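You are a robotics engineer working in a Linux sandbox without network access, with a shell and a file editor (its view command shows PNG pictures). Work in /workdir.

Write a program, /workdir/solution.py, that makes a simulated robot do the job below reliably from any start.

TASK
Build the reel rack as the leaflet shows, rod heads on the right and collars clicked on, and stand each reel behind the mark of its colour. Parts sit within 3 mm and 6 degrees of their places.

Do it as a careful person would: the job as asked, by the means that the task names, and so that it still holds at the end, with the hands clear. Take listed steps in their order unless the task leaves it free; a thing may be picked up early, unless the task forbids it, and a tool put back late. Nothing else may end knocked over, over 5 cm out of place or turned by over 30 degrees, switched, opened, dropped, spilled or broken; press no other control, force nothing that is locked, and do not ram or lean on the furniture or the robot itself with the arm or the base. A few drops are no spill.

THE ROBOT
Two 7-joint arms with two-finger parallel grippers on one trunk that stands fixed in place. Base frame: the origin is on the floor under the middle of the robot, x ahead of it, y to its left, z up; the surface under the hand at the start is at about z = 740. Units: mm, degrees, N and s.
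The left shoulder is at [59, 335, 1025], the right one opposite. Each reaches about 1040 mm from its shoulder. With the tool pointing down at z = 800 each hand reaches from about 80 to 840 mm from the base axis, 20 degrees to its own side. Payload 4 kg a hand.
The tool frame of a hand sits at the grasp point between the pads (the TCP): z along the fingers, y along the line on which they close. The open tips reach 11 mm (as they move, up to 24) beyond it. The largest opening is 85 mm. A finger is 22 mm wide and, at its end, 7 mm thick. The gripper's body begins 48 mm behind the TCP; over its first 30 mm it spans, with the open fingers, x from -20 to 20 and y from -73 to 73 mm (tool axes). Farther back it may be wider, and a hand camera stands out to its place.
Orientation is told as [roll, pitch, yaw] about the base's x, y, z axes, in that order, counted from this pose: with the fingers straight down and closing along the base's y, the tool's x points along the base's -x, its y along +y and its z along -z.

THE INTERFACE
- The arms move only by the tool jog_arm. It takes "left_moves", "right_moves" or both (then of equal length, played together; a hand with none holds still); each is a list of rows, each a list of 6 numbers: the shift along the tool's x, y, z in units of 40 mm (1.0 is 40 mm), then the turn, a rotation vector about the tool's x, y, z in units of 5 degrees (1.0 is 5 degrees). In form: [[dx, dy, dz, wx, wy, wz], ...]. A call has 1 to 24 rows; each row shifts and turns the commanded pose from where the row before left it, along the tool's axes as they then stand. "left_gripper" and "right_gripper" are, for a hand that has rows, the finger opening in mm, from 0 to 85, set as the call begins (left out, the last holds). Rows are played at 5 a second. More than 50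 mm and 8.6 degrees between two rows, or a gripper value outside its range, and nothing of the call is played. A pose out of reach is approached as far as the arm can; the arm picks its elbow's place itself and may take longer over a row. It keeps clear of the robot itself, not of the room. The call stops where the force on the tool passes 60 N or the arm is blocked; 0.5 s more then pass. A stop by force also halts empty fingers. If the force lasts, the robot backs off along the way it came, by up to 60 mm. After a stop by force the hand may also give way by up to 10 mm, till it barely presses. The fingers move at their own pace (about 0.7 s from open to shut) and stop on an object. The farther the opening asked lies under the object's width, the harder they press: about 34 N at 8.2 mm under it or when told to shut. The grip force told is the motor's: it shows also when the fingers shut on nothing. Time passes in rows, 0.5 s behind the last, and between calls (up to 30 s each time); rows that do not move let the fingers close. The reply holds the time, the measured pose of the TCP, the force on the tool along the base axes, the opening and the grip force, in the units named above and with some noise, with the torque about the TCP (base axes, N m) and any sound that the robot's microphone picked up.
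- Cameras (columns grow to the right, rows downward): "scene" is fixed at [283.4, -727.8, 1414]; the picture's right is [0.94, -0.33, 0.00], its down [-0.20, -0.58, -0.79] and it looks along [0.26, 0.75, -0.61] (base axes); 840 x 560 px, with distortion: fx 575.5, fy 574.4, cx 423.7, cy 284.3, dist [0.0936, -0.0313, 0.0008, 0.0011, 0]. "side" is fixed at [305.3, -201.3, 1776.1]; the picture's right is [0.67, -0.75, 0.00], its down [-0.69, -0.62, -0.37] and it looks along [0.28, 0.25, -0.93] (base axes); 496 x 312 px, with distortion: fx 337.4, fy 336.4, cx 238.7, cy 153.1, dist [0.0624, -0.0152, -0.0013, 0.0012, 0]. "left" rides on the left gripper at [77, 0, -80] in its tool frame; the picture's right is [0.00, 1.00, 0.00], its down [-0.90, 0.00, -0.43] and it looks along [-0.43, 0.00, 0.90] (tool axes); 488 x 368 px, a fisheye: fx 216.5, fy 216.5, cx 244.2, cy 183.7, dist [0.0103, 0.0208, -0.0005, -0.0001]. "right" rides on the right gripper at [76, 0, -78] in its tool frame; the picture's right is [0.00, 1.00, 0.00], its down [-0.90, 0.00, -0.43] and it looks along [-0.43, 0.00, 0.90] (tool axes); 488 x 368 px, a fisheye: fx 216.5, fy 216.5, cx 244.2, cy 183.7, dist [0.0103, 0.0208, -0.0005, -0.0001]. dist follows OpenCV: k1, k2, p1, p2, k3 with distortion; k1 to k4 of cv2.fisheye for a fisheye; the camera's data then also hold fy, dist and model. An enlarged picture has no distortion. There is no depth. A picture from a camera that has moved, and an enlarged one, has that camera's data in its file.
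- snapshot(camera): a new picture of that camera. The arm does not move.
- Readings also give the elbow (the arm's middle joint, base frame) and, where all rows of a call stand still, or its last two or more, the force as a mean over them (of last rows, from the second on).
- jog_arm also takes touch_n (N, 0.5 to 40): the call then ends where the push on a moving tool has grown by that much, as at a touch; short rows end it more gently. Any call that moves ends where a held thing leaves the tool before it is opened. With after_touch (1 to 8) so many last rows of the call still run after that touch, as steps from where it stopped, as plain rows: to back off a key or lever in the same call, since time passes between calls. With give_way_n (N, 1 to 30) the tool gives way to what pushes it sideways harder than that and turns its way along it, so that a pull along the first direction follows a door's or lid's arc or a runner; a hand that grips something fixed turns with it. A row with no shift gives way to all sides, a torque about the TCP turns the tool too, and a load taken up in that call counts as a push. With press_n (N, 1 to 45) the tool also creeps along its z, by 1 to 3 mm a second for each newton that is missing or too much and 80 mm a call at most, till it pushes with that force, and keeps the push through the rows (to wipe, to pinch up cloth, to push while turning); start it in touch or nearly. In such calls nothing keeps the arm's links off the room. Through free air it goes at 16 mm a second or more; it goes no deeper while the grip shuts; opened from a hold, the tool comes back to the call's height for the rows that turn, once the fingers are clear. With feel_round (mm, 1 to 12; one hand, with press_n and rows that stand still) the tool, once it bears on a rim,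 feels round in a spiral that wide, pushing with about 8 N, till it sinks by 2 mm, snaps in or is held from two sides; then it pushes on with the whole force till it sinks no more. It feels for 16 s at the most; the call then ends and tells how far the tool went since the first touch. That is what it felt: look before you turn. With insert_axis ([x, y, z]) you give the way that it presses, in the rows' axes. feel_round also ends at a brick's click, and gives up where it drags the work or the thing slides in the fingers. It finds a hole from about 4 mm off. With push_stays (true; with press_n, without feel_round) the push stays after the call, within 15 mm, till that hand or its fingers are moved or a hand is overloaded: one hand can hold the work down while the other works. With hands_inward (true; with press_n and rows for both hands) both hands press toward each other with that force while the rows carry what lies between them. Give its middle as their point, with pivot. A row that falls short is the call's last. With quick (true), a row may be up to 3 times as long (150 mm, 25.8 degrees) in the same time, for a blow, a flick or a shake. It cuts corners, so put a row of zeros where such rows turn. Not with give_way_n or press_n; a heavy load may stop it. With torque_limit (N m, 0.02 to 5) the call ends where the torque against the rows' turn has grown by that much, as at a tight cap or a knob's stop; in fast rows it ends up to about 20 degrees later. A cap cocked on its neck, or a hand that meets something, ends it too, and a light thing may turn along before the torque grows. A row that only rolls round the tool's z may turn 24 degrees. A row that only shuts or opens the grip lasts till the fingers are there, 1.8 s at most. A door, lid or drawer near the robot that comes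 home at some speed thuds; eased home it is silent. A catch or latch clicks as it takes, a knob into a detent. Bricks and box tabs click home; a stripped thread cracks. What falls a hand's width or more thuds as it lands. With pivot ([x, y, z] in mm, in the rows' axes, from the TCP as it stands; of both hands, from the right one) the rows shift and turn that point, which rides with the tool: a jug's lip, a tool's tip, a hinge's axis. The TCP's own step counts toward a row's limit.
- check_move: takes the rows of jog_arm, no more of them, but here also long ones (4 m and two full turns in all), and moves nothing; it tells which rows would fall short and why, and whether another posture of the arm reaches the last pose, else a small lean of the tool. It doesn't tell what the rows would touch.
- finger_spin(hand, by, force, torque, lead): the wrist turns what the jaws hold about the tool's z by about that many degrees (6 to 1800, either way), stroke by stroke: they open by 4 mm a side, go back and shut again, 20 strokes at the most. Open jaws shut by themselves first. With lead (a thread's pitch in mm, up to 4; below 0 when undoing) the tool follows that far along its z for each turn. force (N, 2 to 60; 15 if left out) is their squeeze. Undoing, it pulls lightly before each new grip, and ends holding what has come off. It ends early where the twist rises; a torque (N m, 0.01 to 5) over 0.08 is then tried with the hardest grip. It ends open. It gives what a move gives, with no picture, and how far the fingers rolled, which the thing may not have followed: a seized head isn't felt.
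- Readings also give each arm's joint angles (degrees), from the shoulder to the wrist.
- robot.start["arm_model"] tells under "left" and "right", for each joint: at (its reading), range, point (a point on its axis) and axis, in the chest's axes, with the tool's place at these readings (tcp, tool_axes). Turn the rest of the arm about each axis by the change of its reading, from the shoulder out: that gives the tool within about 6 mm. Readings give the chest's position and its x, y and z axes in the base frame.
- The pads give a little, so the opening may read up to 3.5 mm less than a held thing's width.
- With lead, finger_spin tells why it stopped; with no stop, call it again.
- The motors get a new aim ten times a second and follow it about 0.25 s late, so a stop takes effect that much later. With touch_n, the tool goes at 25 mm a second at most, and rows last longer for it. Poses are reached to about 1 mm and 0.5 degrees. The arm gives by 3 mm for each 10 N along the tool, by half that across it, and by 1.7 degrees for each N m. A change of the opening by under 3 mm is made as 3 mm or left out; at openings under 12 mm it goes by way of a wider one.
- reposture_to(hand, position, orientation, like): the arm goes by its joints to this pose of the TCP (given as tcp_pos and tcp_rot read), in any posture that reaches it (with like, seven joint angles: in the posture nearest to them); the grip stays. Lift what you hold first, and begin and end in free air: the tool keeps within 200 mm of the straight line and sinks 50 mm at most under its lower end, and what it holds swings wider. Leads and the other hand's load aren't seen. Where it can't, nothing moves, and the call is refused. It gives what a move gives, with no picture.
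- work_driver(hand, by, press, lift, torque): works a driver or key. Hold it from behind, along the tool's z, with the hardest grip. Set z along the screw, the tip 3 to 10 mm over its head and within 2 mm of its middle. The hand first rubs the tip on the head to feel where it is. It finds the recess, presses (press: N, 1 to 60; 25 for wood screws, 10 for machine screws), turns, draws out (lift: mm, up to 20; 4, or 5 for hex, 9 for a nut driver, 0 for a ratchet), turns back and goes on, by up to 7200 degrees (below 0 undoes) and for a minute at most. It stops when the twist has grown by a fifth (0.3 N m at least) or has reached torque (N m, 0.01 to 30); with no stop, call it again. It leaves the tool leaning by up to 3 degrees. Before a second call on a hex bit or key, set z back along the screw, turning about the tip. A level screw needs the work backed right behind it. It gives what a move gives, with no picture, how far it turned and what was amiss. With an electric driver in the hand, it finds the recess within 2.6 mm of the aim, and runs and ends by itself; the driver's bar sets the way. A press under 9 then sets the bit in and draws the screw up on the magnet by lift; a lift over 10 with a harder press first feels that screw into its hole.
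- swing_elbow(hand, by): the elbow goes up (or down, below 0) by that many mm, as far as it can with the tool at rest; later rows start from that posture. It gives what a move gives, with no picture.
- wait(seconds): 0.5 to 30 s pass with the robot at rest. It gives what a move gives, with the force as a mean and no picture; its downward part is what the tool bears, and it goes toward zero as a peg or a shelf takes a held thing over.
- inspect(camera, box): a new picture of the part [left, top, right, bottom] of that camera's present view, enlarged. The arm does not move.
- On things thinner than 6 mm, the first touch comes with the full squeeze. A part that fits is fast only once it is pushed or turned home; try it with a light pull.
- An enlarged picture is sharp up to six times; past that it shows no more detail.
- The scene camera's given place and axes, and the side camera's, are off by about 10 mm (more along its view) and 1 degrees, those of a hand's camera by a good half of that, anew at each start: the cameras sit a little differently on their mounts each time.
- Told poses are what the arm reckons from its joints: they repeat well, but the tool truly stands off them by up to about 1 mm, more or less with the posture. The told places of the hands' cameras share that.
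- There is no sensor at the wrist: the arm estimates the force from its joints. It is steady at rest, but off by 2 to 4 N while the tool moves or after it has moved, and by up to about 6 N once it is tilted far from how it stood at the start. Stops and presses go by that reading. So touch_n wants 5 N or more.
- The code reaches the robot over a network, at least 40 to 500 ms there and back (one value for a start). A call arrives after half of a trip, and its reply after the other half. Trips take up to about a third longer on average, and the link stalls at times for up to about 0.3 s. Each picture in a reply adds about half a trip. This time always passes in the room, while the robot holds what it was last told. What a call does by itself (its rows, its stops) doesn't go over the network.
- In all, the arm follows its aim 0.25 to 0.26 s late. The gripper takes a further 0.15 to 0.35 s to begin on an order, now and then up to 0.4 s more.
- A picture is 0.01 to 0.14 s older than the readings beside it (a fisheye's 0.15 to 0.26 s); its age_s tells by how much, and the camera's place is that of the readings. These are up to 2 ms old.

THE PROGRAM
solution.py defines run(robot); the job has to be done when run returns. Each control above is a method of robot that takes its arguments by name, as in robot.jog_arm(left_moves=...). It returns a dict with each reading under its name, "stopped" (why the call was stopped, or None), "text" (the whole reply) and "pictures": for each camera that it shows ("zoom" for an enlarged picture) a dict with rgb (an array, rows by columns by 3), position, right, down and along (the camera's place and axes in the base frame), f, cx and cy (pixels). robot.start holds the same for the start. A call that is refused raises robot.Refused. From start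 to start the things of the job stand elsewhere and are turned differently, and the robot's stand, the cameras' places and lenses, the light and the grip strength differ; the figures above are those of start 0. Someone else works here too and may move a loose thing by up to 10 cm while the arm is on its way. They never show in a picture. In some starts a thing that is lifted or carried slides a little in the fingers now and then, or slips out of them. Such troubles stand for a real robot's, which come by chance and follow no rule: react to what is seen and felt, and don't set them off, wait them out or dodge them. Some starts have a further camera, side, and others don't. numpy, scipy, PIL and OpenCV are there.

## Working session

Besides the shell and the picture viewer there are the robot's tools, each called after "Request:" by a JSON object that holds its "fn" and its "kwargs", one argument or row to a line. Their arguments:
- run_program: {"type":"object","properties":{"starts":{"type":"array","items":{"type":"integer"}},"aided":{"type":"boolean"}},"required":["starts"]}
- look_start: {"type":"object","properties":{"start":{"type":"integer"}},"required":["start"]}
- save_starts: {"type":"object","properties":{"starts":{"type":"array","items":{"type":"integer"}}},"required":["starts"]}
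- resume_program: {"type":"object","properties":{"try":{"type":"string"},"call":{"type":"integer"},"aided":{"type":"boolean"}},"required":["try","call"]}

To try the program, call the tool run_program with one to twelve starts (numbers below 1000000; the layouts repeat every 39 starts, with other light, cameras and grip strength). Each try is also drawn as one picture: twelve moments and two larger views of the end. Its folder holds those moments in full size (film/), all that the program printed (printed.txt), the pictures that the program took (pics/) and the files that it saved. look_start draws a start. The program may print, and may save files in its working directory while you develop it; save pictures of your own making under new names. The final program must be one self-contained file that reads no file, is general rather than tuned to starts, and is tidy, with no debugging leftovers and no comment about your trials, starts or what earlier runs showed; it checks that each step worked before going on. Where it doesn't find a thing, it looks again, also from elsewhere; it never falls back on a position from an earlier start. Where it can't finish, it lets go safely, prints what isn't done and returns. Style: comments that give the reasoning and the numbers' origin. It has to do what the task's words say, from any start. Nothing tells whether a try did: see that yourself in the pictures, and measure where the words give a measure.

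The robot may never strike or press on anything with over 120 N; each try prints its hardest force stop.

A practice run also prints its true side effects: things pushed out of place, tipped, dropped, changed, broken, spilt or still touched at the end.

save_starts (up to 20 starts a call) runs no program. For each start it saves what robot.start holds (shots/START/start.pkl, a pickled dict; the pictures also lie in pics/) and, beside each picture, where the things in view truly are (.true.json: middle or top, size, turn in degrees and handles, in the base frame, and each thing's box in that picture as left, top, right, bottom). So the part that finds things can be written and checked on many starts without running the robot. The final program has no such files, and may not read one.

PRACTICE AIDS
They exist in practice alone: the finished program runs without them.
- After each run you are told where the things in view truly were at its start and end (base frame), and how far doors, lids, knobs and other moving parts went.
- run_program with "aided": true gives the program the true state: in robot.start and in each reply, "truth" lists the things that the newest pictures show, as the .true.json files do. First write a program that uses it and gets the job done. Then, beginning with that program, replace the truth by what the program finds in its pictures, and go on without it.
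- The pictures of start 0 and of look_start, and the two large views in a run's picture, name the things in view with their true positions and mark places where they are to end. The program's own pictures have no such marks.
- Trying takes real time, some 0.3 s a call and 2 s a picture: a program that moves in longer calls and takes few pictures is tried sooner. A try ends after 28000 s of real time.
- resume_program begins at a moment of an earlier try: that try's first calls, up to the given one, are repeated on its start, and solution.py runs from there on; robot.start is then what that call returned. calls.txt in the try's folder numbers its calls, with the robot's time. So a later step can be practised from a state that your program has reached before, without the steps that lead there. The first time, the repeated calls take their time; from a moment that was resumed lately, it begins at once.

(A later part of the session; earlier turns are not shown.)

```bash
cd /workdir; cat src/55_table.py src/60_hand.py src/65_plan.py
```

```text
# ----------------------------------------------------------------------------
# What else stands on the table
# ----------------------------------------------------------------------------

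MAP_CORNER, MAP_SIZE, MAP_CELL = np.array([200, -720]), np.array([840, 1440]), 4
LOW_CLUTTER = 30.0   # the tote and the rods' rest are no higher
LEAFLET_SLOPE = 2.3  # the leaflets lean back by 25 degrees or more
GOOD_MERIT = {"base": 0.55, "rod": 0.35, "divider": 0.55, "guide": 0.45, "collar": 0.6, **dict.fromkeys(COLOURS, 0.45)}


class Survey:
    """The loose parts that some wide pictures show, and a height map of everything else."""

    def __init__(self, views, kinds, known):
        self.cells = grid(*(np.arange(0, size, MAP_CELL) + low + MAP_CELL / 2
                            for low, size in zip(MAP_CORNER, MAP_SIZE)), [TABLE])[:, :, 0]
        bare = np.any([view.mapped(view.mask("table") * (1 - view.silhouette(view.hands, 2.0)), self.cells) > 0.9
                       for view in views], 0)
        patches, _ = ndimage.label(ndimage.binary_opening(bare, np.ones((2, 2))))
        self.bare = patches == np.bincount(patches[patches > 0], minlength=1).argmax()
        self.parts = []
        for kind, count in kinds.items():
            found = find(kind, views, count=count + 5)
            self.parts += [part for part in found if self.plausible(part, known)][:count + 8 * (kind == "collar")]
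        self.clutter = self.heights(views, known)

    def plausible(self, part, known):
        """Drawings on a leaflet lie far from bare table, and the tote's walls close to a reel."""
        depth = ndimage.distance_transform_edt(~self.bare) * MAP_CELL
        cell = ((part.middle[:2] - MAP_CORNER) // MAP_CELL).astype(int).clip(0, np.array(depth.shape) - 1)
        return (part.merit > GOOD_MERIT[part.kind] and (part.kind in COLOURS + ("base",) or depth[tuple(cell)] < 40)
                and not any(overlap(part, other, 6.0 if other.kind in COLOURS + ("rod",) else 0.0)
                            for other in known + self.parts))

    def heights(self, views, known):
        """What is neither bare table nor a part counts as low clutter at its rim, rising inward like a leaflet."""
        parts = known + self.parts
        behind_part = np.any([view.mapped(view.silhouette(parts, 4.0), self.cells) > 0 for view in views], 0)
        shown = np.any([view.mapped(view.silhouette(parts + view.hands, 4.0), self.cells, 1) == 0 for view in views], 0)
        clutter = ndimage.binary_opening(~self.bare & (shown | ~behind_part), np.ones((2, 2)))
        tall = clutter & (self.cells[..., 0] > WORK_AREA[0, 0] + 100)
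        for part in self.parts:
            if part.kind in COLOURS:
                tall &= np.linalg.norm(self.cells[..., :2] - part.middle[:2], axis=-1) > 70  # the tote
        rise = LEAFLET_SLOPE * MAP_CELL * ndimage.distance_transform_edt(tall)
        top = TABLE + clutter * np.maximum(LOW_CLUTTER, np.minimum(rise, 300))
        return top.repeat(MAP_CELL, 0).repeat(MAP_CELL, 1).astype(np.float32)


class Relief:
    """The height of the clutter and of some bodies, in cells of 1 mm, widened by a margin."""

    def __init__(self, clutter, bodies, margin):
        top = np.zeros_like(clutter)
        solids = [apply(body.T, corners) for body in bodies for _, corners in body.shape.solids]
        for corners in sorted(solids, key=lambda corners: corners[:, 2].max()):
            outline = ((corners[:, :2] - MAP_CORNER - 0.5)[:, ::-1] * 16).astype(np.int32)
            cv2.fillConvexPoly(top, cv2.convexHull(outline), corners[:, 2].max(), shift=4)
        self.top = cv2.dilate(np.maximum(top, clutter), np.ones((2 * margin + 1,) * 2, np.uint8))

    def clearance(self, points, sag=0.0):
        """How far the lowest of the points is above what lies under it, if it sags where that isn't the table."""
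        cells = (points[..., :2] - MAP_CORNER).astype(int).clip(0, MAP_SIZE - 1)
        top = self.top[cells[..., 0], cells[..., 1]]
        return (points[..., 2] - top - sag * (top > TABLE + 1)).min()


# ----------------------------------------------------------------------------
# Moving the hands and taking pictures
# ----------------------------------------------------------------------------

ROW_SHIFT, ROW_TURN, MAX_ROWS = 40.0, 5.0, 24  # the units and the limit of jog_arm's rows
FAST, CARRY, SLOW = 45.0, 28.0, 5.0            # mm a row: empty, loaded, and near things
TURN_STEP = 8.0                                # degrees a row; 8.6 are allowed
WRIST_BEHIND_TCP = 310.0                       # from the arm's model
WRIST_REACH = 712.0                            # upper arm and forearm make 735: keep off the stretched arm
WRIST_LEAST_X = 230.0                          # keeps the wrist off the trunk
SEAM = 25.0                                    # how far to keep from the ends of the last joint's turn
ARM_ERROR = [0.6, 0.6, 0.6, 0.07, 0.07, 0.07]  # how far a tool truly stands off its told pose


class Setback(Exception):
    """A step did not go as planned and has to be looked at again."""


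def camera_pose(picture):
    axes = np.column_stack([picture[key] for key in ("right", "down", "along")])
    return pose(picture["position"], Rotation.from_matrix(axes).as_matrix())


def lean_and_yaw(T):
    """A tool's axes as a yaw of the upright tool, followed by a lean (a rotation vector)."""
    lean = Rotation.align_vectors(T[:3, 2], -Z)[0]
    return lean.as_rotvec(degrees=True), heading(-lean.inv().apply(T[:3, 0]))


class Hand:
    sigma = None  # as a link in a chain, a hand is where its readings say

    def __init__(self, rig, name):
        self.rig, self.name = rig, name
        self.side = 1 if name == "left" else -1
        self.offset = np.zeros(3)  # how far the tool truly stands off its told place
        start = rig.reading
        self.shoulder = np.add(start["chest position"], start["arm_model"][name]["point"][1])
        self.lens = start["pictures"][name]
        self.cast = colour_cast(self.lens["rgb"])
        self.told_mount = inv(self.T) @ camera_pose(self.lens)
        self.mount = Link(self.told_mount)
        self.aim = self.T  # the commanded pose: rows count from it, and the robot doesn't tell it

    def read(self, key):
        return np.array(self.rig.reading[f"{self.name}_{key}"], float)

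    @property
    def T(self):
        return pose(self.read("tcp_pos") + self.offset, Rotation.from_euler("xyz", self.read("tcp_rot"), True).as_matrix() @ POINT_DOWN)

    @property
    def gap(self):
        return float(self.read("finger_gap"))

    def stretch(self, T):
        return np.linalg.norm(T[:3, 3] - WRIST_BEHIND_TCP * T[:3, 2] - self.shoulder)

    def winding(self, T):
        """The tool's yaw from the arm's own direction. With the elbow up, the last joint's range
        covers 5 to 355 degrees of it: the camera can't be swung through the shoulder's side."""
        return (lean_and_yaw(T)[1] - heading(T[:3, 3] - self.shoulder)) % 360

    def can_take(self, T):
        return (self.stretch(T) <= WRIST_REACH and SEAM <= self.winding(T) <= 360 - SEAM
                and T[0, 3] - WRIST_BEHIND_TCP * T[0, 2] > WRIST_LEAST_X)

    def within_reach(self, T, pivot):
        """T leaned about the pivot, wrist toward the shoulder, just as far as the reach needs."""
        axis = np.cross(Z, self.shoulder - pivot)
        for angle in range(0, 46, 3):
            leaned = pose(pivot, turn(axis, angle)) @ pose(-np.asarray(pivot)) @ T
            if self.stretch(leaned) <= WRIST_REACH:
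                break
        return leaned

    def path(self, goals, step):
        """One pose a row through the goals, the wrist turning the way that its range allows."""
        poses, here = [], self.aim
        by_joint = 180 - self.side * self.read("joint angles")[6]
        winding = by_joint + wrap(self.winding(here) - by_joint)
        for goal in goals:
            (lean0, yaw0), (lean1, yaw1) = lean_and_yaw(here), lean_and_yaw(goal)
            swing = wrap(heading(goal[:3, 3] - self.shoulder) - heading(here[:3, 3] - self.shoulder))
            spin = wrap(yaw1 - yaw0)
            if abs(spin) > 5 or abs(swing) > 5:
                spin = self.winding(goal) - winding + swing
            winding += spin - swing
            shift = goal[:3, 3] - here[:3, 3]
            angle = np.hypot(spin, np.linalg.norm(lean1 - lean0)) * 1.04
            n = int(max(1, np.ceil(np.linalg.norm(shift) / step), np.ceil(angle / min(TURN_STEP, step))))
            if len(poses) > 1 and step > 2 * SLOW:
                poses.append(here)  # a still row, so that the lagging arm doesn't cut the corner
            for s in np.arange(1, n + 1) / n:
                lean = Rotation.from_rotvec(lean0 + s * (lean1 - lean0), degrees=True).as_matrix()
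                poses.append(pose(here[:3, 3] + s * shift, lean @ turn(Z, yaw0 + s * spin) @ POINT_DOWN))
            here = goal
        return poses

    def move(self, *goals, step=FAST, grip=None, rest=0, **options):
        """Goes through the goals and rests for so many rows. Tells whether a touch ended the move."""
        poses = self.path(goals, step)
        poses += [poses[-1] if poses else self.aim] * rest
        return self.rig.play({self: poses}, {self: grip}, **options)

    def set_grip(self, gap):
        self.move(grip=gap, rest=1)  # a lone still row lasts till the fingers are there

    def resync(self, share=1.0):
        """Takes the measured pose for the commanded one; the joints' friction makes it only so good."""
        self.aim = self.aim @ from_twist(share * twist(inv(self.aim) @ self.T))

    def settle(self, goal, point=(0, 0, 0), tolerance=0.35):
        """Goes to the goal, and makes up for friction till a point in the tool's axes is close to it."""
        self.move(goal, step=2 * SLOW, rest=1)
        for _ in range(3):
            if np.linalg.norm(apply(self.T, point) - apply(goal, point), axis=-1).max() < tolerance:
                break
            self.resync(0.7)
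            self.move(goal, rest=1)

    def body(self, T=None):
        return Body(make_hand(round(self.gap)), Link(self.T if T is None else T))

    def photograph(self, points, margin=10.0):
        """An enlarged picture of these points and the margin round them."""
        seen = apply(inv(self.T @ self.mount.T), points).reshape(-1, 3)
        seen = seen[:, None] + margin * np.array([X, -X, Y, -Y])
        flat = (seen[..., :2] / np.maximum(seen[..., 2:], 1.0)).reshape(-1, 2).clip(-1.3, 1.3)
        corners = grid(*np.c_[flat.min(0), flat.max(0)])
        lens = self.lens
        K = np.array([[lens["f"], 0, lens["cx"]], [0, lens["fy"], lens["cy"]], [0, 0, 1]])
        pixels = cv2.fisheye.distortPoints(corners, K, np.asarray(lens["dist"], float))
        # inspect gives the square round the box's undistorted corners, so the inner box is enough.
        low = np.array([pixels[0, :, 0].max(), pixels[:, 0, 1].max()])
        high = np.array([pixels[1, :, 0].min(), pixels[:, 1, 1].min()])
        size = np.array(lens["rgb"].shape[1::-1])
        low = np.clip(low, 0, size - 30)
        high = np.clip(high, low + 30, size)
        picture = self.rig.call("inspect", camera=self.name, box=[int(v) for v in (*low, *np.ceil(high))])["pictures"]["zoom"]
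        tool = Link(shifted(camera_pose(picture) @ inv(self.told_mount), self.offset))
        return View(picture, self.cast, [tool, self.mount], [Body(make_hand(round(self.gap), camera=False), tool), self.rig.other(self).body()])


class Rig:
    """Both hands and the robot's latest reading."""

    def __init__(self, robot):
        self.robot, self.reading = robot, robot.start
        self.left, self.right = Hand(self, "left"), Hand(self, "right")

    def other(self, hand):
        return self.right if hand is self.left else self.left

    def call(self, control, **arguments):
        reply = getattr(self.robot, control)(**arguments)
        if "left_tcp_pos" in reply:
            self.reading = reply
        return reply

    def play(self, paths, grips=None, pressing=False, **options):
        """Plays the hands' paths together. Tells whether a touch ended them; any other stop is a setback."""
        count = max(len(poses) for poses in paths.values())
        paths = {hand: [hand.aim] + poses + [(poses or [hand.aim])[-1]] * (count - len(poses))
                 for hand, poses in paths.items()}
        for first in range(0, count, MAX_ROWS):
            arguments = dict(options)
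            for hand, poses in paths.items():
                part = poses[first:first + MAX_ROWS + 1]
                steps = np.array([twist(inv(a) @ b) for a, b in zip(part, part[1:])])
                arguments[f"{hand.name}_moves"] = (steps / np.repeat([ROW_SHIFT, ROW_TURN], 3)).round(5).tolist()
                if grips and grips.get(hand) is not None:
                    arguments[f"{hand.name}_gripper"] = float(np.clip(grips[hand], 0, 85))
                hand.aim = part[-1]
            stopped = self.call("jog_arm", **arguments)["stopped"]
            if stopped:
                touched = "touch_n" in options and "as much as was asked" in stopped
                for hand, poses in paths.items():
                    hand.aim = nearest_on(poses[first:first + MAX_ROWS + 1], hand.T) if touched else hand.T
                if touched:
                    return True
                raise Setback(stopped)
        for hand in paths:
            shift, angle = apart(hand.aim, hand.T)
            if not pressing:
                hand.resync(1.0 if shift > 2.5 or angle > 1.0 else 0.3)
                if shift > 12 or angle > 5:
                    raise Setback(f"the {hand.name} hand fell {shift:.0f} mm and {angle:.0f} degrees short")
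        return False

    def move_both(self, left, right, step=FAST, grips=None, rest=0, **options):
        paths = {self.left: self.left.path(left, step), self.right: self.right.path(right, step)}
        longest = max(paths.values(), key=len)
        longest += longest[-1:] * rest
        return self.play(paths, grips, **options)


def nearest_on(poses, T):
    """The pose on a path that lies nearest to T: after a touch, the commanded pose is there."""
    best = []
    for a, b in zip(poses, poses[1:]):
        way = b[:3, 3] - a[:3, 3]
        s = np.clip((T[:3, 3] - a[:3, 3]) @ way / max(way @ way, 1e-9), 0, 1)
        best.append(a @ from_twist(s * twist(inv(a) @ b)))
    return min(best, key=lambda P: np.linalg.norm(P[:3, 3] - T[:3, 3]))


# ----------------------------------------------------------------------------
# Where parts go, and how they are held
# ----------------------------------------------------------------------------

HOVER = 105.0  # this far back from a grasp, the hand's camera has the part in the middle of its view
REEL_Z = ROD_Z + np.sqrt((REEL_RADIUS + ROD_RADIUS) ** 2 - HOLE_Y ** 2)  # a reel rests on both rods
ROUND = ("rod", "collar") + COLOURS  # their turn about their own x doesn't matter


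class Seat:
    """A part's place in the rack's axes. It goes in along 'way', from 'standoff' mm before the place, with the
    hand's camera on the side 'camera'. 'eyes' are the directions from which the free hand watches."""

    def __init__(self, name, kind, hands, T, way, standoff, camera, eyes=()):
        self.name, self.kind, self.hands, self.T = name, kind, hands, T
        self.way, self.standoff, self.camera, self.eyes = way, standoff, camera, eyes


SEATS = (
    [Seat(f"divider {i + 1}", "divider", ["left"], pose((x, 0, SLOT_FLOOR)), -Z, 38, Y, [(0.85, 0, 1)])
     for i, x in enumerate(SLOTS)]
    + [Seat(f"{name} rod", "rod", ["right"], level((WALL_OUTSIDE, y, ROD_Z + 1), 180), -X, ROD_LENGTH + 14, X,
            [(-0.45, -0.8, 0.85), (-0.45, 0.15, 1)]) for name, y in (("back", HOLE_Y), ("front", -HOLE_Y))]
    + [Seat(f"{name} collar", "collar", ["left"], pose((-WALL_OUTSIDE - COLLAR_LENGTH / 2, y, ROD_Z)), X, 24, -X,
            [(0.7, 0, 1)])
       for name, y in (("back", HOLE_Y), ("front", -HOLE_Y))]
    + [Seat("tape guide", "guide", ["left"], pose((0, PEG_Y, PLATE_TOP)), -Z, 26, -Y, [(0.85, -0.3, 0.9)])]
    + [Seat(f"{colour} reel", colour, ["left"], pose((x, 0, REEL_Z)), -Z, 62, Y, [(0.85, 0, 1)])
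       for colour, x in zip(COLOURS, BAYS)])


class Grip:
    """A way to pinch a part, in its own axes: the pads close along 'across' on 'width' mm, from 'opening';
    the tips go 'bite' mm beyond 'point', but no lower than 'drop' under it. For reach the hand may lean
    about 'lean_axis', which keeps the pads flat on the part. With 'ahead', the camera is on the other side."""

    def __init__(self, across, point, width, opening, bite, drop=np.inf, lean_axis=None, ahead=None):
        self.across, self.point, self.width, self.opening = across, point, width, opening
        self.bite, self.drop, self.ahead = bite, drop, ahead
        self.lean_axis = across if lean_axis is None else lean_axis

    def tools(self, T):
        """The leans and tool poses for a part at T."""
        across, lean_axis = T[:3, :3] @ self.across, T[:3, :3] @ self.lean_axis
        if abs(across[2]) > 0.3:
            return
        down = unit(across * across[2] - Z)
        for lean in (0, -6, 6, -12, 12, -18, 18, -24, 24, -30, 30):
            sine, cosine = np.sin(np.radians(abs(lean))), np.cos(np.radians(lean))
            bite = min(self.bite, (self.drop - 11 * sine) / cosine)  # a pad's corner comes lowest
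            for sign in (1, -1):
                y, z = np.array([sign * across, down]) @ turn(lean_axis, lean).T
                x = np.cross(y, z)
                if bite > self.bite - 4.5 and (self.ahead is None or x @ T[:3, :3] @ self.ahead < 0):
                    yield abs(lean), pose(apply(T, self.point) + (bite - finger_tip(self.width)) * z, np.c_[x, y, z])


# The grips with which a part can go into the rack.
GRIPS = {
    # The fingers go into the second and fourth slot, over the base's centre of weight.
    "base": [Grip(X, (0, -13, PLATE_TOP), 60.2, 66, 5.5, 6.5)],
    "divider": [Grip(X, (0, y, 51), 12, opening, 10) for opening in (19, 16) for y in (0, -10, 10)],
    # The pads stay 2 mm behind the head's or the collar's face, which has to meet the wall.
    "rod": [Grip(Y, (-13, 0, 0), 2 * HEAD_RADIUS, 28, 7, lean_axis=X, ahead=X)],
    "collar": [Grip(Y, (-4.7, 0, 0), 2 * COLLAR_RADIUS, 28, 7.2, 7.2, ahead=X)],
    # By its middle tooth: there is no room for a finger between the guide and the dividers.
    "guide": [Grip(X, (0, 0, 16), TOOTH, 23, 3.6, 3.6)],
    **{colour: [Grip(X, (0, 0, 0), REEL_WIDTH, 28, 28 - REEL_RADIUS)] for colour in COLOURS}}

# Further grips that are good enough to bring a part nearer.
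OTHER_GRIPS = {
    "collar": [Grip(X, (0, 0, 0), COLLAR_LENGTH, 25, 7.2, 7.2)],
    "guide": [Grip(Y, (0, 0, 10), 14.2, 23, 6, 8)]}


class Load(Body):
    """A part in a hand, which is the first link of its chain. The second is its slide between the pads."""
    SLIDE = [5, 0.8, 5, 0.7, 6, 0.7]

    def __init__(self, hand, part, grip, tool):
        pinch = pose((0, 0, finger_tip(grip.width) - 8))
        super().__init__(part.shape, hand, Link(pinch, self.SLIDE), Link(inv(tool @ pinch) @ part.T))
        self.hand, self.kind, self.grip, self.grasp = hand, part.kind, grip, tool

    @property
    def in_hand(self):
        return self.chain[1].T @ self.chain[2].T

    @property
    def sag(self):
        """How far the part can slide and swing down before it leaves the fingers."""
        return 22.0 if self.kind in COLOURS + ("divider", "guide", "rod") else 8.0

    def tool_for(self, T, roll=False):
        """The tool's pose that puts the part at T; with roll, turned about the part's x till most upright."""
        tool = inv(self.in_hand)
        if roll:
            T = T @ pose(axes=turn(X, heading(-T[2, 1:3]) - heading(tool[1:3, 2])))
        return T @ tool


def backed_off(T, distance):
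    return T @ pose((0, 0, -distance))
```

```bash
cd /workdir; sed -n 1,260p src/70_job.py
```

```text
# ----------------------------------------------------------------------------
# The job
# ----------------------------------------------------------------------------

TRIES = 3
GUARD = 9.0  # N: a touch that ends a careful move; the reading drifts by up to 4 N
HEADROOM = 9.5  # mm over whatever a hand or its load passes
KIT = {**dict.fromkeys(COLOURS, 1), "rod": 2, "divider": 5, "guide": 1, "collar": 2}  # easiest to tell first


class Job:
    def __init__(self, robot):
        self.rig = Rig(robot)
        self.hands = {"left": self.rig.left, "right": self.rig.right}
        self.rack, self.load, self.retreat = None, None, None
        self.loose, self.fitted, self.not_parts = [], {}, []
        self.clutter = np.full(MAP_SIZE, TABLE + 110, np.float32)  # until surveyed: as high as the reels

    # ---- moving about

    def assembly(self):
        return [self.rack, *self.fitted.values()] if self.rack else []

    def relief(self, margin, without=None):
        held_base = self.load and self.load.kind == "base"
        bodies = self.loose + ([] if held_base else self.assembly())
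        return Relief(self.clutter, [body for body in bodies if body is not without], margin)

    def crowded(self, hand, poses):
        other = self.rig.other(hand).body()
        return any(overlap(body, other, 30.0) or overlap(other, body, 30.0) for body in map(hand.body, poses))

    def travel(self, hand, goal, grip=None):
        """Goes straight to the goal or, if anything is in the way, just high enough over it."""
        relief, line = self.relief(8), [hand.aim] + hand.path([goal], 8.0)
        fingers, step = make_hand(round(max(hand.gap, grip or 0))).skin, FAST
        lack = np.array([HEADROOM - relief.clearance(apply(T, fingers)) for T in line])
        if self.load and self.load.hand is hand:
            points, step = apply(self.load.in_hand, self.load.shape.skin), CARRY
            lack = np.maximum(lack, [HEADROOM - relief.clearance(apply(T, points), self.load.sag) for T in line])
        goals = [goal]
        if (lack > 0).any():
            height = max(T[2, 3] + rise for T, rise in zip(line, lack))
            goals = [shifted(T, Z * max(height - T[2, 3], 0)) for T in (hand.aim, goal)] + goals
        if self.crowded(hand, hand.path(goals, FAST)[::2] + [goal]):
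            self.park(self.rig.other(hand))
        hand.move(*goals, step=step, grip=grip, rest=1)

    def park(self, hand):
        at = np.array([400, hand.side * 430, 1020])
        goal = tool_down(at, heading(at - hand.shoulder) + np.clip(hand.winding(hand.aim), 60, 300))
        if np.linalg.norm(hand.T[:3, 3] - at) > 5:
            hand.move(shifted(hand.aim, Z * max(900 - hand.aim[2, 3], 0)), goal)

    # ---- looking

    def look(self, hand, points, margin=10.0):
        view = hand.photograph(points, margin)
        view.screens += self.assembly()
        if self.load:
            view.screens.append(self.load)
        return view

    def watch(self, hand, points, toward_eye, distances=(300, 350, 400, 450), margin=10.0):
        """Photographs the points from about that direction, with the least awkward pose of the hand."""
        target, mount, relief, choices = (points.min(0) + points.max(0)) / 2, hand.mount.T, self.relief(15), []
        for detour in (np.zeros(3), *(angle * way for angle in (12, 24) for way in (X, -X, Y, -Y))):
            ray = -Rotation.from_rotvec(detour, degrees=True).apply(unit(toward_eye))
            for yaw in range(0, 360, 15):
                upright = tool_down((0, 0, 0), yaw)[:3, :3]
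                swing = Rotation.align_vectors(ray, upright @ mount[:3, 2])[0].as_rotvec(degrees=True)
                lean = max(np.linalg.norm(swing) - 10, 0)  # 10 degrees off the camera's axis is clear of the fingers
                axes = turn(swing, lean) @ upright
                for distance in distances:
                    T = pose(target - distance * ray - axes @ mount[:3, 3], axes)
                    if lean < 35 and hand.can_take(T):
                        swivel = abs(hand.winding(T) - hand.winding(hand.aim))
                        choices.append((lean + 3 * np.linalg.norm(detour) + 0.1 * swivel + 0.2 * distance, T))
        for _, T in sorted(choices, key=lambda choice: choice[0]):
            if relief.clearance(apply(T, make_hand(85).skin)) > 15 and not (self.load and self.crowded(hand, [T])):
                self.travel(hand, T, grip=85)
                return self.look(hand, points, margin)
        raise Setback(f"the {hand.name} hand has nowhere to watch from")

    def wide_views(self):
        """Four pictures from 300 mm up that cover the table, one hand inward while the other is outward."""
        views = []
        for hand in self.hands.values():
            if hand.T[2, 3] < 1000:
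                self.park(hand)
        for ys in ((130, -370), (370, -130)):
            self.rig.move_both(*([tool_down((540, y, 1040), 90 * np.sign(y))] for y in ys), rest=1,
                               grips=dict.fromkeys(self.hands.values(), 85))
            for hand, y in zip(self.hands.values(), ys):
                views.append(hand.photograph(box([270, 850], [y - 220 * hand.side, y + 180 * hand.side], [TABLE]), 0))
        return views

    def survey(self, views=None):
        """Finds all parts that are still loose, and what else stands about."""
        done = [seat.kind for seat in SEATS if seat.name in self.fitted]
        views = views or self.wide_views()
        self.follow_rack(views)
        result = Survey(views, {kind: n - done.count(kind) for kind, n in KIT.items() if n > done.count(kind)}, self.assembly())
        self.loose, self.clutter = result.parts, result.clutter
        LOG('survey', [(p.kind, *p.middle[:2].round().tolist(), round(float(p.merit), 2)) for p in self.loose], 'rack', self.rack.middle)

    def follow_rack(self, views):
        """Finds the rack again, wherever it has gone."""
        for view in views:
            view.screens += self.assembly()
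        if refine(self.rack, views).merit < GOOD_MERIT["base"]:
            for view in views:
                view.screens = list(view.hands)
            found = find("base", views, count=2)
            if not found or found[0].merit < 0.3:
                raise Setback("the rack is not in sight")
            self.rack.chain[0].T = found[0].chain[0].T
        self.level_rack()
        for view in views:
            view.screens = list(view.hands)

    def level_rack(self):
        """Takes the rack's latest place and yaw as the start of the next fit."""
        link = self.rack.chain[0]
        link.first = link.T = level((*link.T[:2, 3], TABLE), heading(link.T[:3, 0]))

    def calibrate(self):
        """Finds the base, and from three pictures of it with each hand turned differently, where the
        cameras truly sit on the hands: they are up to 16 mm off their told places."""
        wide = self.wide_views()
        base, views = find_base(wide, WORK_AREA), []
        middle = base.middle * [1, 1, 0] + Z * TABLE
        for hand in (self.rig.right, self.rig.left):
            self.park(self.rig.other(hand))
            hand.mount.T = hand.told_mount
            for winding in (90, 180, 270)[::hand.side]:
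                T = tool_down(middle + 175 * Z, heading(middle - hand.shoulder) + winding) @ pose((-45, 0, 0))
                hand.move(hand.within_reach(T, middle), rest=1)
                view = hand.photograph(base.points, 20)
                seen = find_base([view], middle[:2] + [[-170], [170]])
                tool = view.chain[0]
                tool.T, tool.sigma = base.T @ inv(seen.T) @ tool.T, np.array(ARM_ERROR)
                views.append(view)
        rack = Part("base", base.lie, level((*base.T[:2, 3], TABLE), heading(base.T[:3, 0])), [30, 30, 0.1, 0.02, 0.02, 8])
        for hand in self.hands.values():
            hand.mount.sigma = np.array([8, 8, 12, 0.7, 0.7, 0.7])
        agreements = fit([(view, rack) for view in views], (2, 2, 1.5, 1, 1, 0.6))
        for hand in self.hands.values():
            hand.mount.sigma = None
        if min(agreements) < 0.75 or max(apart(view.chain[0].first, view.chain[0].T)[0] for view in views) > 3:
            raise Setback("the pictures of the base don't agree")
        for hand in self.hands.values():
            tools = [view.chain[0] for view in views if view.chain[1] is hand.mount]
            error = np.mean([apply(tool.T @ inv(tool.first), middle) - middle for tool in tools], 0)
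            hand.offset, hand.aim = hand.offset + error, shifted(hand.aim, error)
            LOG('offset', hand.name, hand.offset)
        self.rack = Part("base", base.lie, rack.T)
        self.survey(wide)

    # ---- picking up and setting down

    def plan(self, part, grips, hands, fits=lambda load: True):
        """The best load that a hand can make of the part: in reach, clear of all else, fit for its purpose."""
        reliefs = [self.relief(margin, without=part) for margin in (0, 2, 5)]
        best, least = None, np.inf
        for rank, grip in enumerate(grips):
            points = make_hand(grip.opening).skin
            for lean, tool in grip.tools(part.T):
                for hand in hands:
                    cost = lean + 2 * rank + 0.01 * hand.stretch(tool) + 0.02 * abs(hand.winding(tool) - 180)
                    if cost < least and hand.can_take(tool) and hand.can_take(backed_off(tool, HOVER)):
                        swept = np.vstack([apply(backed_off(tool, back), points) for back in (0, 15, 40)])
                        tight = sum(relief.clearance(swept) < 0 for relief in reliefs)
                        load = Load(hand, part, grip, tool)
                        if tight < 3 and cost + 8 * tight ** 2 < least and fits(load):
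                            best, least = load, cost + 8 * tight ** 2
        return best

    def find_again(self, part, view):
        """Updates the part from a close picture."""
        view.screens = [body for body in view.screens if body is not part]
        anchor = apply(part.chain[0].T, part.lie.anchor)
        others = [other for other in self.loose if other is not part]
        turns = (0, 45, 90, 135) if part.kind == "collar" else (0,)  # its outline is nearly round
        found = [seen for seen in find(part.kind, [view], anchor[:2] + [[-24], [24]], 3, [part.lie], turns)
                 if seen.merit > CLOSE_MERIT[part.kind] and not any(overlap(seen, other, -2.0) for other in others)]
        if not found:
            raise Setback(f"the {part.kind} is no longer where it was")
        T = found[0].chain[0].T
        if part.kind == "collar":
            LOG('seam', [seam_depth(view, P @ part.lie.T) for P in (T, T @ level((0, 0, 0), 180))])
            T = max((T, T @ level((0, 0, 0), 180)), key=lambda P: seam_depth(view, P @ part.lie.T))
        part.chain[0].first = part.chain[0].T = T
        LOG('find_again', part.kind, 'merit', found[0].merit, part.middle, 'yaw', heading(part.T[:3, 0]), 'true', TRUE(part.kind, part.middle))
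        DRAW([view], [part])

    def pick(self, part, plan):
        """Looks at the part from above its grasp and again from just before it, then takes it."""
        load = plan()
        for _ in range(3):
            if load is None:
                break
            hand, hover = load.hand, backed_off(load.grasp, HOVER)
            self.travel(hand, hover, grip=85)
            self.find_again(part, self.look(hand, part.points, 25))
            load = plan()
            if load and load.hand is hand and apart(hover, backed_off(load.grasp, HOVER))[1] < 20:
                break
        if load is None or load.hand is not hand:
            raise Setback(f"there is no good grasp on the {part.kind}")
        tool, grip = load.grasp, load.grip
        depth = finger_tip(grip.width) - apply(load.in_hand, part.shape.skin)[:, 2].min()
        hand.move(backed_off(tool, min(depth + 14, HOVER)), step=CARRY, grip=grip.opening, rest=3)
        if part.kind != "rod" and agreement(self.look(hand, part.points), part, 2.0) < 0.35:
            raise Setback(f"the {part.kind} has moved")
        if hand.move(tool, step=SLOW, rest=1, touch_n=GUARD):
            raise Setback(f"the fingers met something on the way to the {part.kind}")
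        hand.set_grip(0)
        if abs(hand.gap - grip.width + 1) > 3:
            raise Setback(f"the fingers closed to {hand.gap:.1f} mm on the {part.kind}")
        self.load = load
        if part in self.loose:
            self.loose.remove(part)

    def release(self, back=HOVER):
        load, self.load = self.load, None
        hand = load.hand
        hand.set_grip(min(load.grip.opening, hand.gap + (4 if load.kind in COLOURS else 8)))
        hand.resync()
        hand.move(backed_off(hand.aim, 25), step=2 * SLOW)
        hand.move(backed_off(hand.aim, back - 25), rest=1)

    def set_down(self, part, T):
        """Lays the load on the table at the level pose T, and finds it there."""
        load, hand = self.load, self.load.hand
        tool = load.tool_for(T @ part.lie.T)
        self.travel(hand, shifted(tool, 14 * Z))
        hand.move(shifted(tool, -0.5 * Z), step=3.0, rest=1, touch_n=GUARD + 6 * (part.kind == "base"))
        self.release()
        part.chain[0].first = part.chain[0].T = T
        if part is not self.rack:
            self.loose.append(part)

    def rack_place(self):
        """A place before the robot, marks toward it, with room for the hands to bring rods and collars."""
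        now = self.relief(14, without=self.rack)
        later = Relief(self.clutter, [part for part in self.loose if part.kind != "divider"], 6)
        footprint = grid(np.arange(-93, 94, 6), np.arange(-91, 59, 6), [1])
        lanes = grid(np.arange(-160, 345, 6), np.arange(-60, 61, 6), [12])
        spots = grid(np.arange(350, 560, 10), np.arange(-260, 60, 10), [TABLE]).reshape(-1, 3)
        for spot in spots[np.argsort(np.hypot(2 * (spots[:, 0] - 420), spots[:, 1] + 100))]:
            T = level(spot, -90)
            if now.clearance(apply(T, footprint)) > 0 and later.clearance(apply(T, lanes)) > 0:
                return T
        raise Setback("there is no room to build the rack")

    def bring_base(self):
        place = self.rack_place()
```

```bash
cd /workdir; sed -n 260,470p src/70_job.py; cat dev/m.py dev/tk.py dev/data.py dev/list.py; ls runs; nproc; free -g
```

```text
        place = self.rack_place()
        self.pick(self.rack, lambda: self.plan(self.rack, GRIPS["base"], self.hands.values(),
                                               lambda load: load.hand.can_take(load.tool_for(place))))
        hand = self.load.hand
        self.set_down(self.rack, place)
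        hand.set_grip(85)
        self.find_again(self.rack, self.look(hand, self.rack.points, 25))
        self.level_rack()

    # ---- fetching a part for its seat

    def seat_tool(self, load, seat):
        """The tool's pose that has the load in its seat, or None if the arm can't take it."""
        turns = [0] if load.kind in ("rod", "collar") else [0, 180]
        tools = [load.tool_for(self.rack.T @ seat.T @ level((0, 0, 0), yaw), load.kind in ROUND) for yaw in turns]
        tool = max(tools, key=lambda T: T[:3, 0] @ self.rack.T[:3, :3] @ seat.camera)
        before = shifted(tool, -seat.standoff * self.rack.T[:3, :3] @ seat.way)
        return tool if load.hand.can_take(tool) and load.hand.can_take(before) else None

    def plan_for(self, part, seat):
        return self.plan(part, GRIPS[part.kind], [self.hands[name] for name in seat.hands],
                         lambda load: self.seat_tool(load, seat) is not None)

    def bring_nearer(self, part, seat):
        """Moves a part that can't be taken as its seat needs to a free spot, turned as it will sit."""
        relief, yaw = self.relief(45, without=part), heading((self.rack.T @ seat.T)[:3, 0])
        spots = grid(np.arange(330, 640, 20), np.arange(-320, 320, 20), [TABLE]).reshape(-1, 3)
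        for spot in spots[np.argsort(np.linalg.norm(spots[:, :2] - (500, 90), axis=1))]:
            there = Part(part.kind, part.lie, level(spot, yaw))
            if relief.clearance(there.points + Z) > 0 and self.plan_for(there, seat):
                grips = OTHER_GRIPS.get(part.kind, []) + GRIPS[part.kind]
                self.pick(part, lambda: self.plan(part, grips, self.hands.values(),
                                                  lambda load: load.hand.can_take(load.tool_for(there.T))))
                return self.set_down(part, there.chain[0].T)
        raise Setback(f"there is no free spot for the {part.kind}")

    def fetch(self, seat):
        parts = [part for part in self.loose if part.kind == seat.kind]
        if not parts:
            raise Setback(f"no {seat.kind} is in sight")
        part = min(parts, key=lambda part: abs(part.middle[1] - self.rack.T[1, 3]))
        if part.kind == "collar":
            self.find_again(part, self.watch(self.rig.left, part.points, Z, (190, 240, 300), 25))
        if self.plan_for(part, seat) is None:
            self.bring_nearer(part, seat)
        self.pick(part, lambda: self.plan_for(part, seat))

    # ---- putting a part into its seat

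    def line_up(self, seat):
        """Holds the load before its seat, measures it against the rack in the same pictures, and corrects."""
        load, hand = self.load, self.load.hand

        def goal():
            tool = self.seat_tool(load, seat)
            if tool is None:
                raise Setback(f"the rack is out of reach for the {seat.name}")
            return shifted(tool, -seat.standoff * self.rack.T[:3, :3] @ seat.way)

        self.travel(hand, goal())
        for _ in range(3):
            self.level_rack()
            plate = apply(self.rack.T, box([-93, 93], [-91, 58], [PLATE_TOP]))
            views = [] if load.kind == "rod" else [self.look(hand, load.points) if load.kind == "collar" else self.look(hand, plate, 0)]
            for eye in seat.eyes:
                other, lead = self.rig.other(hand), apply(load.T, (ROD_LENGTH if load.kind == "rod" else 0, 0, 0))
                reach = 90 if load.kind in COLOURS + ("guide",) else 70
                points = plate if load.kind == "collar" else lead + box([-reach, reach], [-reach, reach], [0])
                views.append(self.watch(other, points, self.rack.T[:3, :3] @ eye))
                views[-1].chain[0].sigma = np.array(ARM_ERROR) * (1 if load.kind == "collar" else 2)
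                if load.kind == "rod":
                    views.append(self.look(other, apply(load.T, [(-HEAD_LENGTH, 0, 0), (70, 0, 0)]), 20))
                    views[-1].chain = views[-2].chain
            fit([(view, self.rack) for view in views], (4, 2.5, 1.5))
            agreements = fit([(view, body) for body in (self.rack, load) for view in views], (9, 9, 6, 4, 2.5, 1.5, 1, 0.6), {self.rack: 1.5})
            LOG('line_up', seat.name, np.round(agreements, 2), 'slide', twist(inv(load.chain[1].first) @ load.chain[1].T), 'rack', twist(inv(self.rack.chain[0].first) @ self.rack.T))
            DRAW(views, [self.rack, load])
            if max(agreements[:len(views)]) < 0.5:
                raise Setback("the rack is not where it was")
            if max(agreements[len(views):]) < 0.4:
                raise Setback(f"the {seat.name} is not in the fingers as it was")
            shift, angle = apart(hand.T, goal())
            hand.settle(goal(), apply(load.in_hand, leading_points(load, seat)))
            if shift < 5 and angle < 3:
                return

    def push_home(self, seat):
        load, hand = self.load, self.load.hand
        tool, way = self.seat_tool(load, seat), self.rack.T[:3, :3] @ seat.way
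        start = hand.aim
        home = shifted(start, way * ((tool[:3, 3] - start[:3, 3]) @ way))
        if load.kind == "rod":
            self.park(self.rig.left)
        if load.kind == "collar":
            self.back_rod(seat)
        self.retreat = start
        hand.move(shifted(home, 1.5 * way), step=4.0, rest=1, touch_n=6 if load.kind in COLOURS else GUARD + 3)
        LOG('short', (home[:3, 3] - hand.T[:3, 3]) @ way, 'side', twist(inv(tool) @ hand.T))
        if (home[:3, 3] - hand.T[:3, 3]) @ way > (12 if load.kind == "collar" else 4):
            raise Setback(f"the {seat.name} did not go in")
        if load.kind == "collar":
            self.click_on(way)
        elif load.kind not in ROUND:
            rest = hand.aim
            hand.move(shifted(rest, 8 * way), rest, step=1.5, pressing=True)
        LOG('pushed', (home[:3, 3] - hand.T[:3, 3]) @ way)

    def click_on(self, way):
        """Squeezes the collar and the rod together between both hands. It snaps at about 26 N, and the arms give
        by 6 mm for each 10 N."""
        left, right = self.rig.left, self.rig.right
        slack = {left: left.aim, right: right.aim}
        for depth in range(12, 33, 4):
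            self.rig.move_both([shifted(slack[left], depth * way)], [shifted(slack[right], -depth * way)], 2.0, rest=2, pressing=True)
            snapped = "snap" in self.rig.reading["text"]
            LOG('squeeze', depth, left.read("force"), right.read("force"), snapped, [k for k in self.rig.reading if not k.startswith(('left', 'right'))])
            if snapped or abs(left.read("force") @ way) > 38:
                break
        self.rig.move_both([slack[left]], [slack[right]], SLOW, rest=1, pressing=True)
        if not snapped:
            raise Setback("the collar did not click")

    def back_rod(self, seat):
        """Sets the right hand's shut fingers behind the rod's head, so that the collar doesn't push it out."""
        hand, y = self.rig.right, seat.T[1, 3]
        at = apply(self.rack.T, (WALL_OUTSIDE + HEAD_LENGTH + 11.5, y, ROD_Z - 7 + finger_tip(0)))
        tool, out = tool_down(at, heading(-self.rack.T[:3, 0])), self.rack.T[:3, 0]
        self.travel(hand, shifted(tool, 22 * out), grip=0)
        hand.move(tool, step=3.0, rest=1, touch_n=GUARD)

    def confirm(self, seat, hand):
        body = Body(SHAPES[seat.kind], self.rack.chain[0], Link(seat.T, [2, 2, 2, 2, 2, 2]))
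        self.level_rack()
        hand.set_grip(85)
        views = [self.look(hand, np.vstack([body.points, self.rack.points]), 0)]
        if seat.kind not in ("rod", "collar"):
            views.append(self.look(self.rig.other(hand), body.points, 25))
            views[-1].chain[0].sigma = 2 * np.array(ARM_ERROR)
        for view in views:
            view.screens.append(body)
        agreements = fit([(view, b) for b in (self.rack, body) for view in views], (6, 4, 2.5, 1.5, 1, 0.6))
        LOG('confirm', seat.name, np.round(agreements, 2), twist(inv(seat.T) @ body.chain[1].T), 'rack', twist(inv(self.rack.chain[0].first) @ self.rack.T))
        DRAW(views, [self.rack, body]); LOG('true', TRUE(seat.kind, body.points.mean(0)), 'rack', TRUE('base', self.rack.middle))
        self.fitted[seat.name] = Body(body.shape, self.rack.chain[0], Link(seat.T))

    def fill(self, seat):
        if self.load is None:
            self.fetch(seat)
        hand = self.load.hand
        self.line_up(seat)
        self.push_home(seat)
        self.retreat = None
        self.release()
        if seat.kind == "collar":
            other = self.rig.other(hand)
            other.move(shifted(other.T, 15 * self.rack.T[:3, 0]), step=SLOW)
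        self.confirm(seat, hand)

    # ---- getting over setbacks

    def recover(self):
        """Gets the hands clear and, unless a part is still held, looks at the whole table afresh."""
        for hand in self.hands.values():
            hand.resync()
        load, retreat, self.retreat = self.load, self.retreat, None
        if load and abs(load.hand.gap - load.grip.width + 1) < 3:
            if retreat is not None:
                load.hand.move(retreat, step=SLOW, rest=1)
            return
        self.load = None
        for hand in self.hands.values():
            if hand.T[2, 3] < TABLE + 160:
                hand.set_grip(min(hand.gap + 8, 85))
                hand.move(backed_off(hand.aim, 40), step=2 * SLOW)
        if self.rack:
            self.survey()

    def attempt(self, step, *arguments):
        for count in range(TRIES):
            try:
                if count:
                    self.recover()
                return step(*arguments)
            except Setback as setback:
                LOG('SETBACK', setback)
                print(f"setback: {setback}")
        raise Setback("too many setbacks")


CLOSE_MERIT = {"base": 0.6, "rod": 0.35, "divider": 0.55, "guide": 0.45, "collar": 0.7, **dict.fromkeys(COLOURS, 0.5)}


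def leading_points(load, seat):
    return {"rod": [(ROD_LENGTH, 0, 0)], "divider": [(0, -52, 0), (0, 52, 0)], "guide": [(-73, 0, 0), (73, 0, 0)]}.get(load.kind, [(0, 0, 0)])


def find_base(views, area):
    """The base in the picture that shows it best, before the cameras' places are known."""
    found = []
    for view in views:
        for guess in guesses(view, "base", LIES["base"][0], area, 3):
            found.append(refine(Part("base", guess.lie, guess.T, [10, 10, 10, 0.7, 0.7, 8]), [view], (8, 6, 4, 3, 2, 1.2, 0.8)))
    base = max(found, key=lambda part: part.merit, default=None)
    if base is None or base.merit < GOOD_MERIT["base"]:
        raise Setback("the base is not in sight")
    return base
#!/usr/bin/env python3
# m.py RUN item... : montage of v/NNN.png (number) or o/NNN.jpg (oNNN) or film/ (fN) into tmp/m.png
import sys,glob
from PIL import Image
run=sys.argv[1]; fs=[]
for a in sys.argv[2:]:
    r=run
    if ':' in a: r,a=a.split(':')
    b='/workdir/runs/'+r
    fs.append(glob.glob(b+'/o/%03d.jpg'%int(a[1:]))[0] if a[0]=='o' else glob.glob(b+'/film/%02d_*'%int(a[1:]))[0] if a[0]=='f' else b+'/v/%03d.png'%int(a))
cols=1 if len(fs)==1 else 2 if len(fs) in(2,4) else 3 if len(fs)<10 else 4; w=488 if cols<3 else 420 if cols==3 else 320
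if len(fs)==1: w=800
M=Image.new('RGB',(w*cols,w*((len(fs)+cols-1)//cols)))
for i,f in enumerate(fs):
    im=Image.open(f).convert('RGB'); k=w/max(im.size); M.paste(im.resize((int(im.size[0]*k),int(im.size[1]*k)),Image.LANCZOS),((i%cols)*w,(i//cols)*w))
M.save('/workdir/tmp/m.png')
# dev toolkit: loads src pieces
import sys; sys.path.insert(0,'/workdir/dev')
from data import *
from PIL import Image, ImageDraw
load_src(globals()); PIXEL_CENTRE=0.5
def casts(start):
    st=pickle.load(open(f'/workdir/shots/{start}/start.pkl','rb')); return {h:colour_cast(st['pictures'][h]['rgb']) for h in('left','right')}
def view_of(d,mount=None,cast=None,sigma=None):
    tool=Link(d['tool'],sigma); v=View(d,d['cast'] if cast is None else cast,[tool,mount or Link(d['mount'])],[Body(make_hand(round(d['gap']),False),tool),Body(make_hand(round(d['other'][1])),Link(d['other'][0]))]); v.d=d; return v
def tool_of(r,h): return pose(r[h+'_tcp_pos'],Rotation.from_euler('xyz',r[h+'_tcp_rot'],degrees=True).as_matrix()@POINT_DOWN)
def cam_of(p):
    u,_,vt=np.linalg.svd(np.c_[p['right'],p['down'],p['along']]); return pose(p['position'],u@vt)
def overlay(view,bodies,k=2,gamma=0.7):
    im=Image.fromarray((255*(np.clip(view.rgb/1.5,0,1))**gamma).astype('u1')).resize((view.size[0]*k,view.size[1]*k),Image.BICUBIC); D=ImageDraw.Draw(im)
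    for b in bodies:
        _,px,n,_=visible_edges(view,b); _,_,m,c,sc=match_edges(view,b,1.0)
        for p,mm,cc,s in zip((px+0.5-PIXEL_CENTRE)*k,m,c,sc):
            D.ellipse([p[0]-1,p[1]-1,p[0]+1,p[1]+1],fill=(0,255,0) if cc>.2 and abs(mm)<max(1.5,.5*s) else (255,0,255))
    return im
def mont(ims,cols,w=None):
    w=w or ims[0].size[0]; h=int(w*ims[0].size[1]/ims[0].size[0]); M=Image.new('RGB',(cols*w,h*((len(ims)+cols-1)//cols)))
    for i,a in enumerate(ims): M.paste(a.resize((w,h),Image.LANCZOS),((i%cols)*w,(i//cols)*h))
    return M
def fit_params(make,par,free,pairs_of,iters=4,reach=1.0):
    """alternating Gauss-Newton on shape parameters, with the links marginalised"""
    for it in range(iters):
        sh=make(par); pairs=pairs_of(sh); sc=fit(pairs,(reach,max(.6,reach*.6)))
        links=list({id(l):l for p in pairs for b in p for l in b.chain if l.sigma is not None}.values()); ix={id(l):6*i for i,l in enumerate(links)}
        n=6*len(links); Js=[];ms=[];ws=[]
        shs=[]
        for k in free:
            q=dict(par); q[k]+=1e-3; shs.append(make(q))
        for v,b in pairs:
            pts,rates,m,c,s=match_edges(v,b,reach)
            J=np.zeros((len(pts),n+len(free)))
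            for sg,mv in((1,b),(-1,v)):
                for l,mo in mv.motions(pts): J[:,ix[id(l)]:ix[id(l)]+6]+=sg*np.einsum('nij,nj->ni',mo,rates)
            key=[k for k in sh if sh[k] is b.shape] if isinstance(sh,dict) else [None]
            if key and len(pts):
                from scipy.spatial import cKDTree
                loc=apply(inv(b.T),pts)
                for i,s2 in enumerate(shs):
                    s2=s2[key[0]] if key[0] is not None else s2
                    d,j=cKDTree(s2.samples[:,:3]).query(loc)
                    dd=np.where(d[:,None]<0.02,(s2.samples[j,:3]-loc)/1e-3,0)
                    J[:,n+i]=((dd@b.T[:3,:3].T)*rates).sum(1)
            Js.append(J);ms.append(m);ws.append(c/(1+(m/np.maximum(1,.3*reach*s))**2)**2)
        J=np.vstack(Js);m=np.concatenate(ms);w=np.concatenate(ws)
        st=np.r_[np.concatenate([l.sigma for l in links])**-2.,[1/9.]*len(free)]
        dr=np.r_[np.concatenate([twist(inv(l.first)@l.T) for l in links]),[0]*len(free)]
        H=J.T*w@J+np.diag(st); x=np.linalg.solve(H,J.T@(w*m)-st*dr); sd=np.sqrt(np.diag(np.linalg.inv(H)))[n:]
        for l in links: l.T=l.T@from_twist(x[ix[id(l)]:ix[id(l)]+6])
        for i,k in enumerate(free): par[k]+=x[n+i]
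    print('rms px %.2f'%np.sqrt((w*m*m).sum()/w.sum()),'agree',np.round(sc,2))
    print(' '.join('%s=%.2f(%.2f)'%(k,par[k],s) for k,s in zip(free,sd)))
    return pairs
np.set_printoptions(precision=2,suppress=True,linewidth=200)
# loads saved photographs of a run as Views (dev only)
import pickle,glob,os,sys
import numpy as np, cv2
cv2.setNumThreads(1)
np.set_printoptions(precision=2,suppress=True,linewidth=200)
def load_src(g,names=None):
    for f in sorted(glob.glob('/workdir/src/*.py')):
        exec(compile(open(f).read(),f,'exec'),g)
def shots(run):
    out=[]
    for f in sorted(glob.glob(f'/workdir/runs/{run}/v/*.pkl')):
        d=pickle.load(open(f,'rb')); d['rgb']=cv2.imread(f[:-3]+'png')[...,::-1].copy(); d['n']=int(os.path.basename(f)[:-4]); out.append(d)
    return out
import pickle, json, glob, os, numpy as np
from PIL import Image
for s in range(26):
    st=pickle.load(open(f'shots/{s}/start.pkl','rb'))
    th={}
    for f in glob.glob(f'shots/{s}/pics/*.true.json'):
        for t in json.load(open(f))['things']:
            th[(t['name'],tuple(t.get('centre',[0])))]=t
    print('---',s,list(st['pictures']), st['left_tcp_pos'], st['right_tcp_pos'], st['chest position'], st['pictures']['scene']['position'])
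    o={}
    for (n,c),t in sorted(th.items()):
        o.setdefault(n,[]).append('(%d,%d,%d|%d%s)'%(*c,t['yaw'],'' if t['tilt'] in (0,90) else ' t%d'%t['tilt']))
    print('; '.join(k.split()[-1 if 'reel'!=k.split()[-1] else 0]+' '+''.join(v) for k,v in o.items()))
002_start0
004_start0
005_start0
006_start0
006_start6
007_start1
007_start13
007_start14
007_start15
007_start19
007_start2
007_start22
007_start24
007_start25
007_start4
007_start5
007_start9
008_start1
009_start1
009_start4
010_start0
010_start2
010_start4
010_start5
011_start5
012_start5
013_start0
013_start2
013_start3
013_start4
013_start5
013_start6
2
               total        used        free      shared  buff/cache   available
Mem:               3           0           3           0           0           3
Swap:              0           0           0
```

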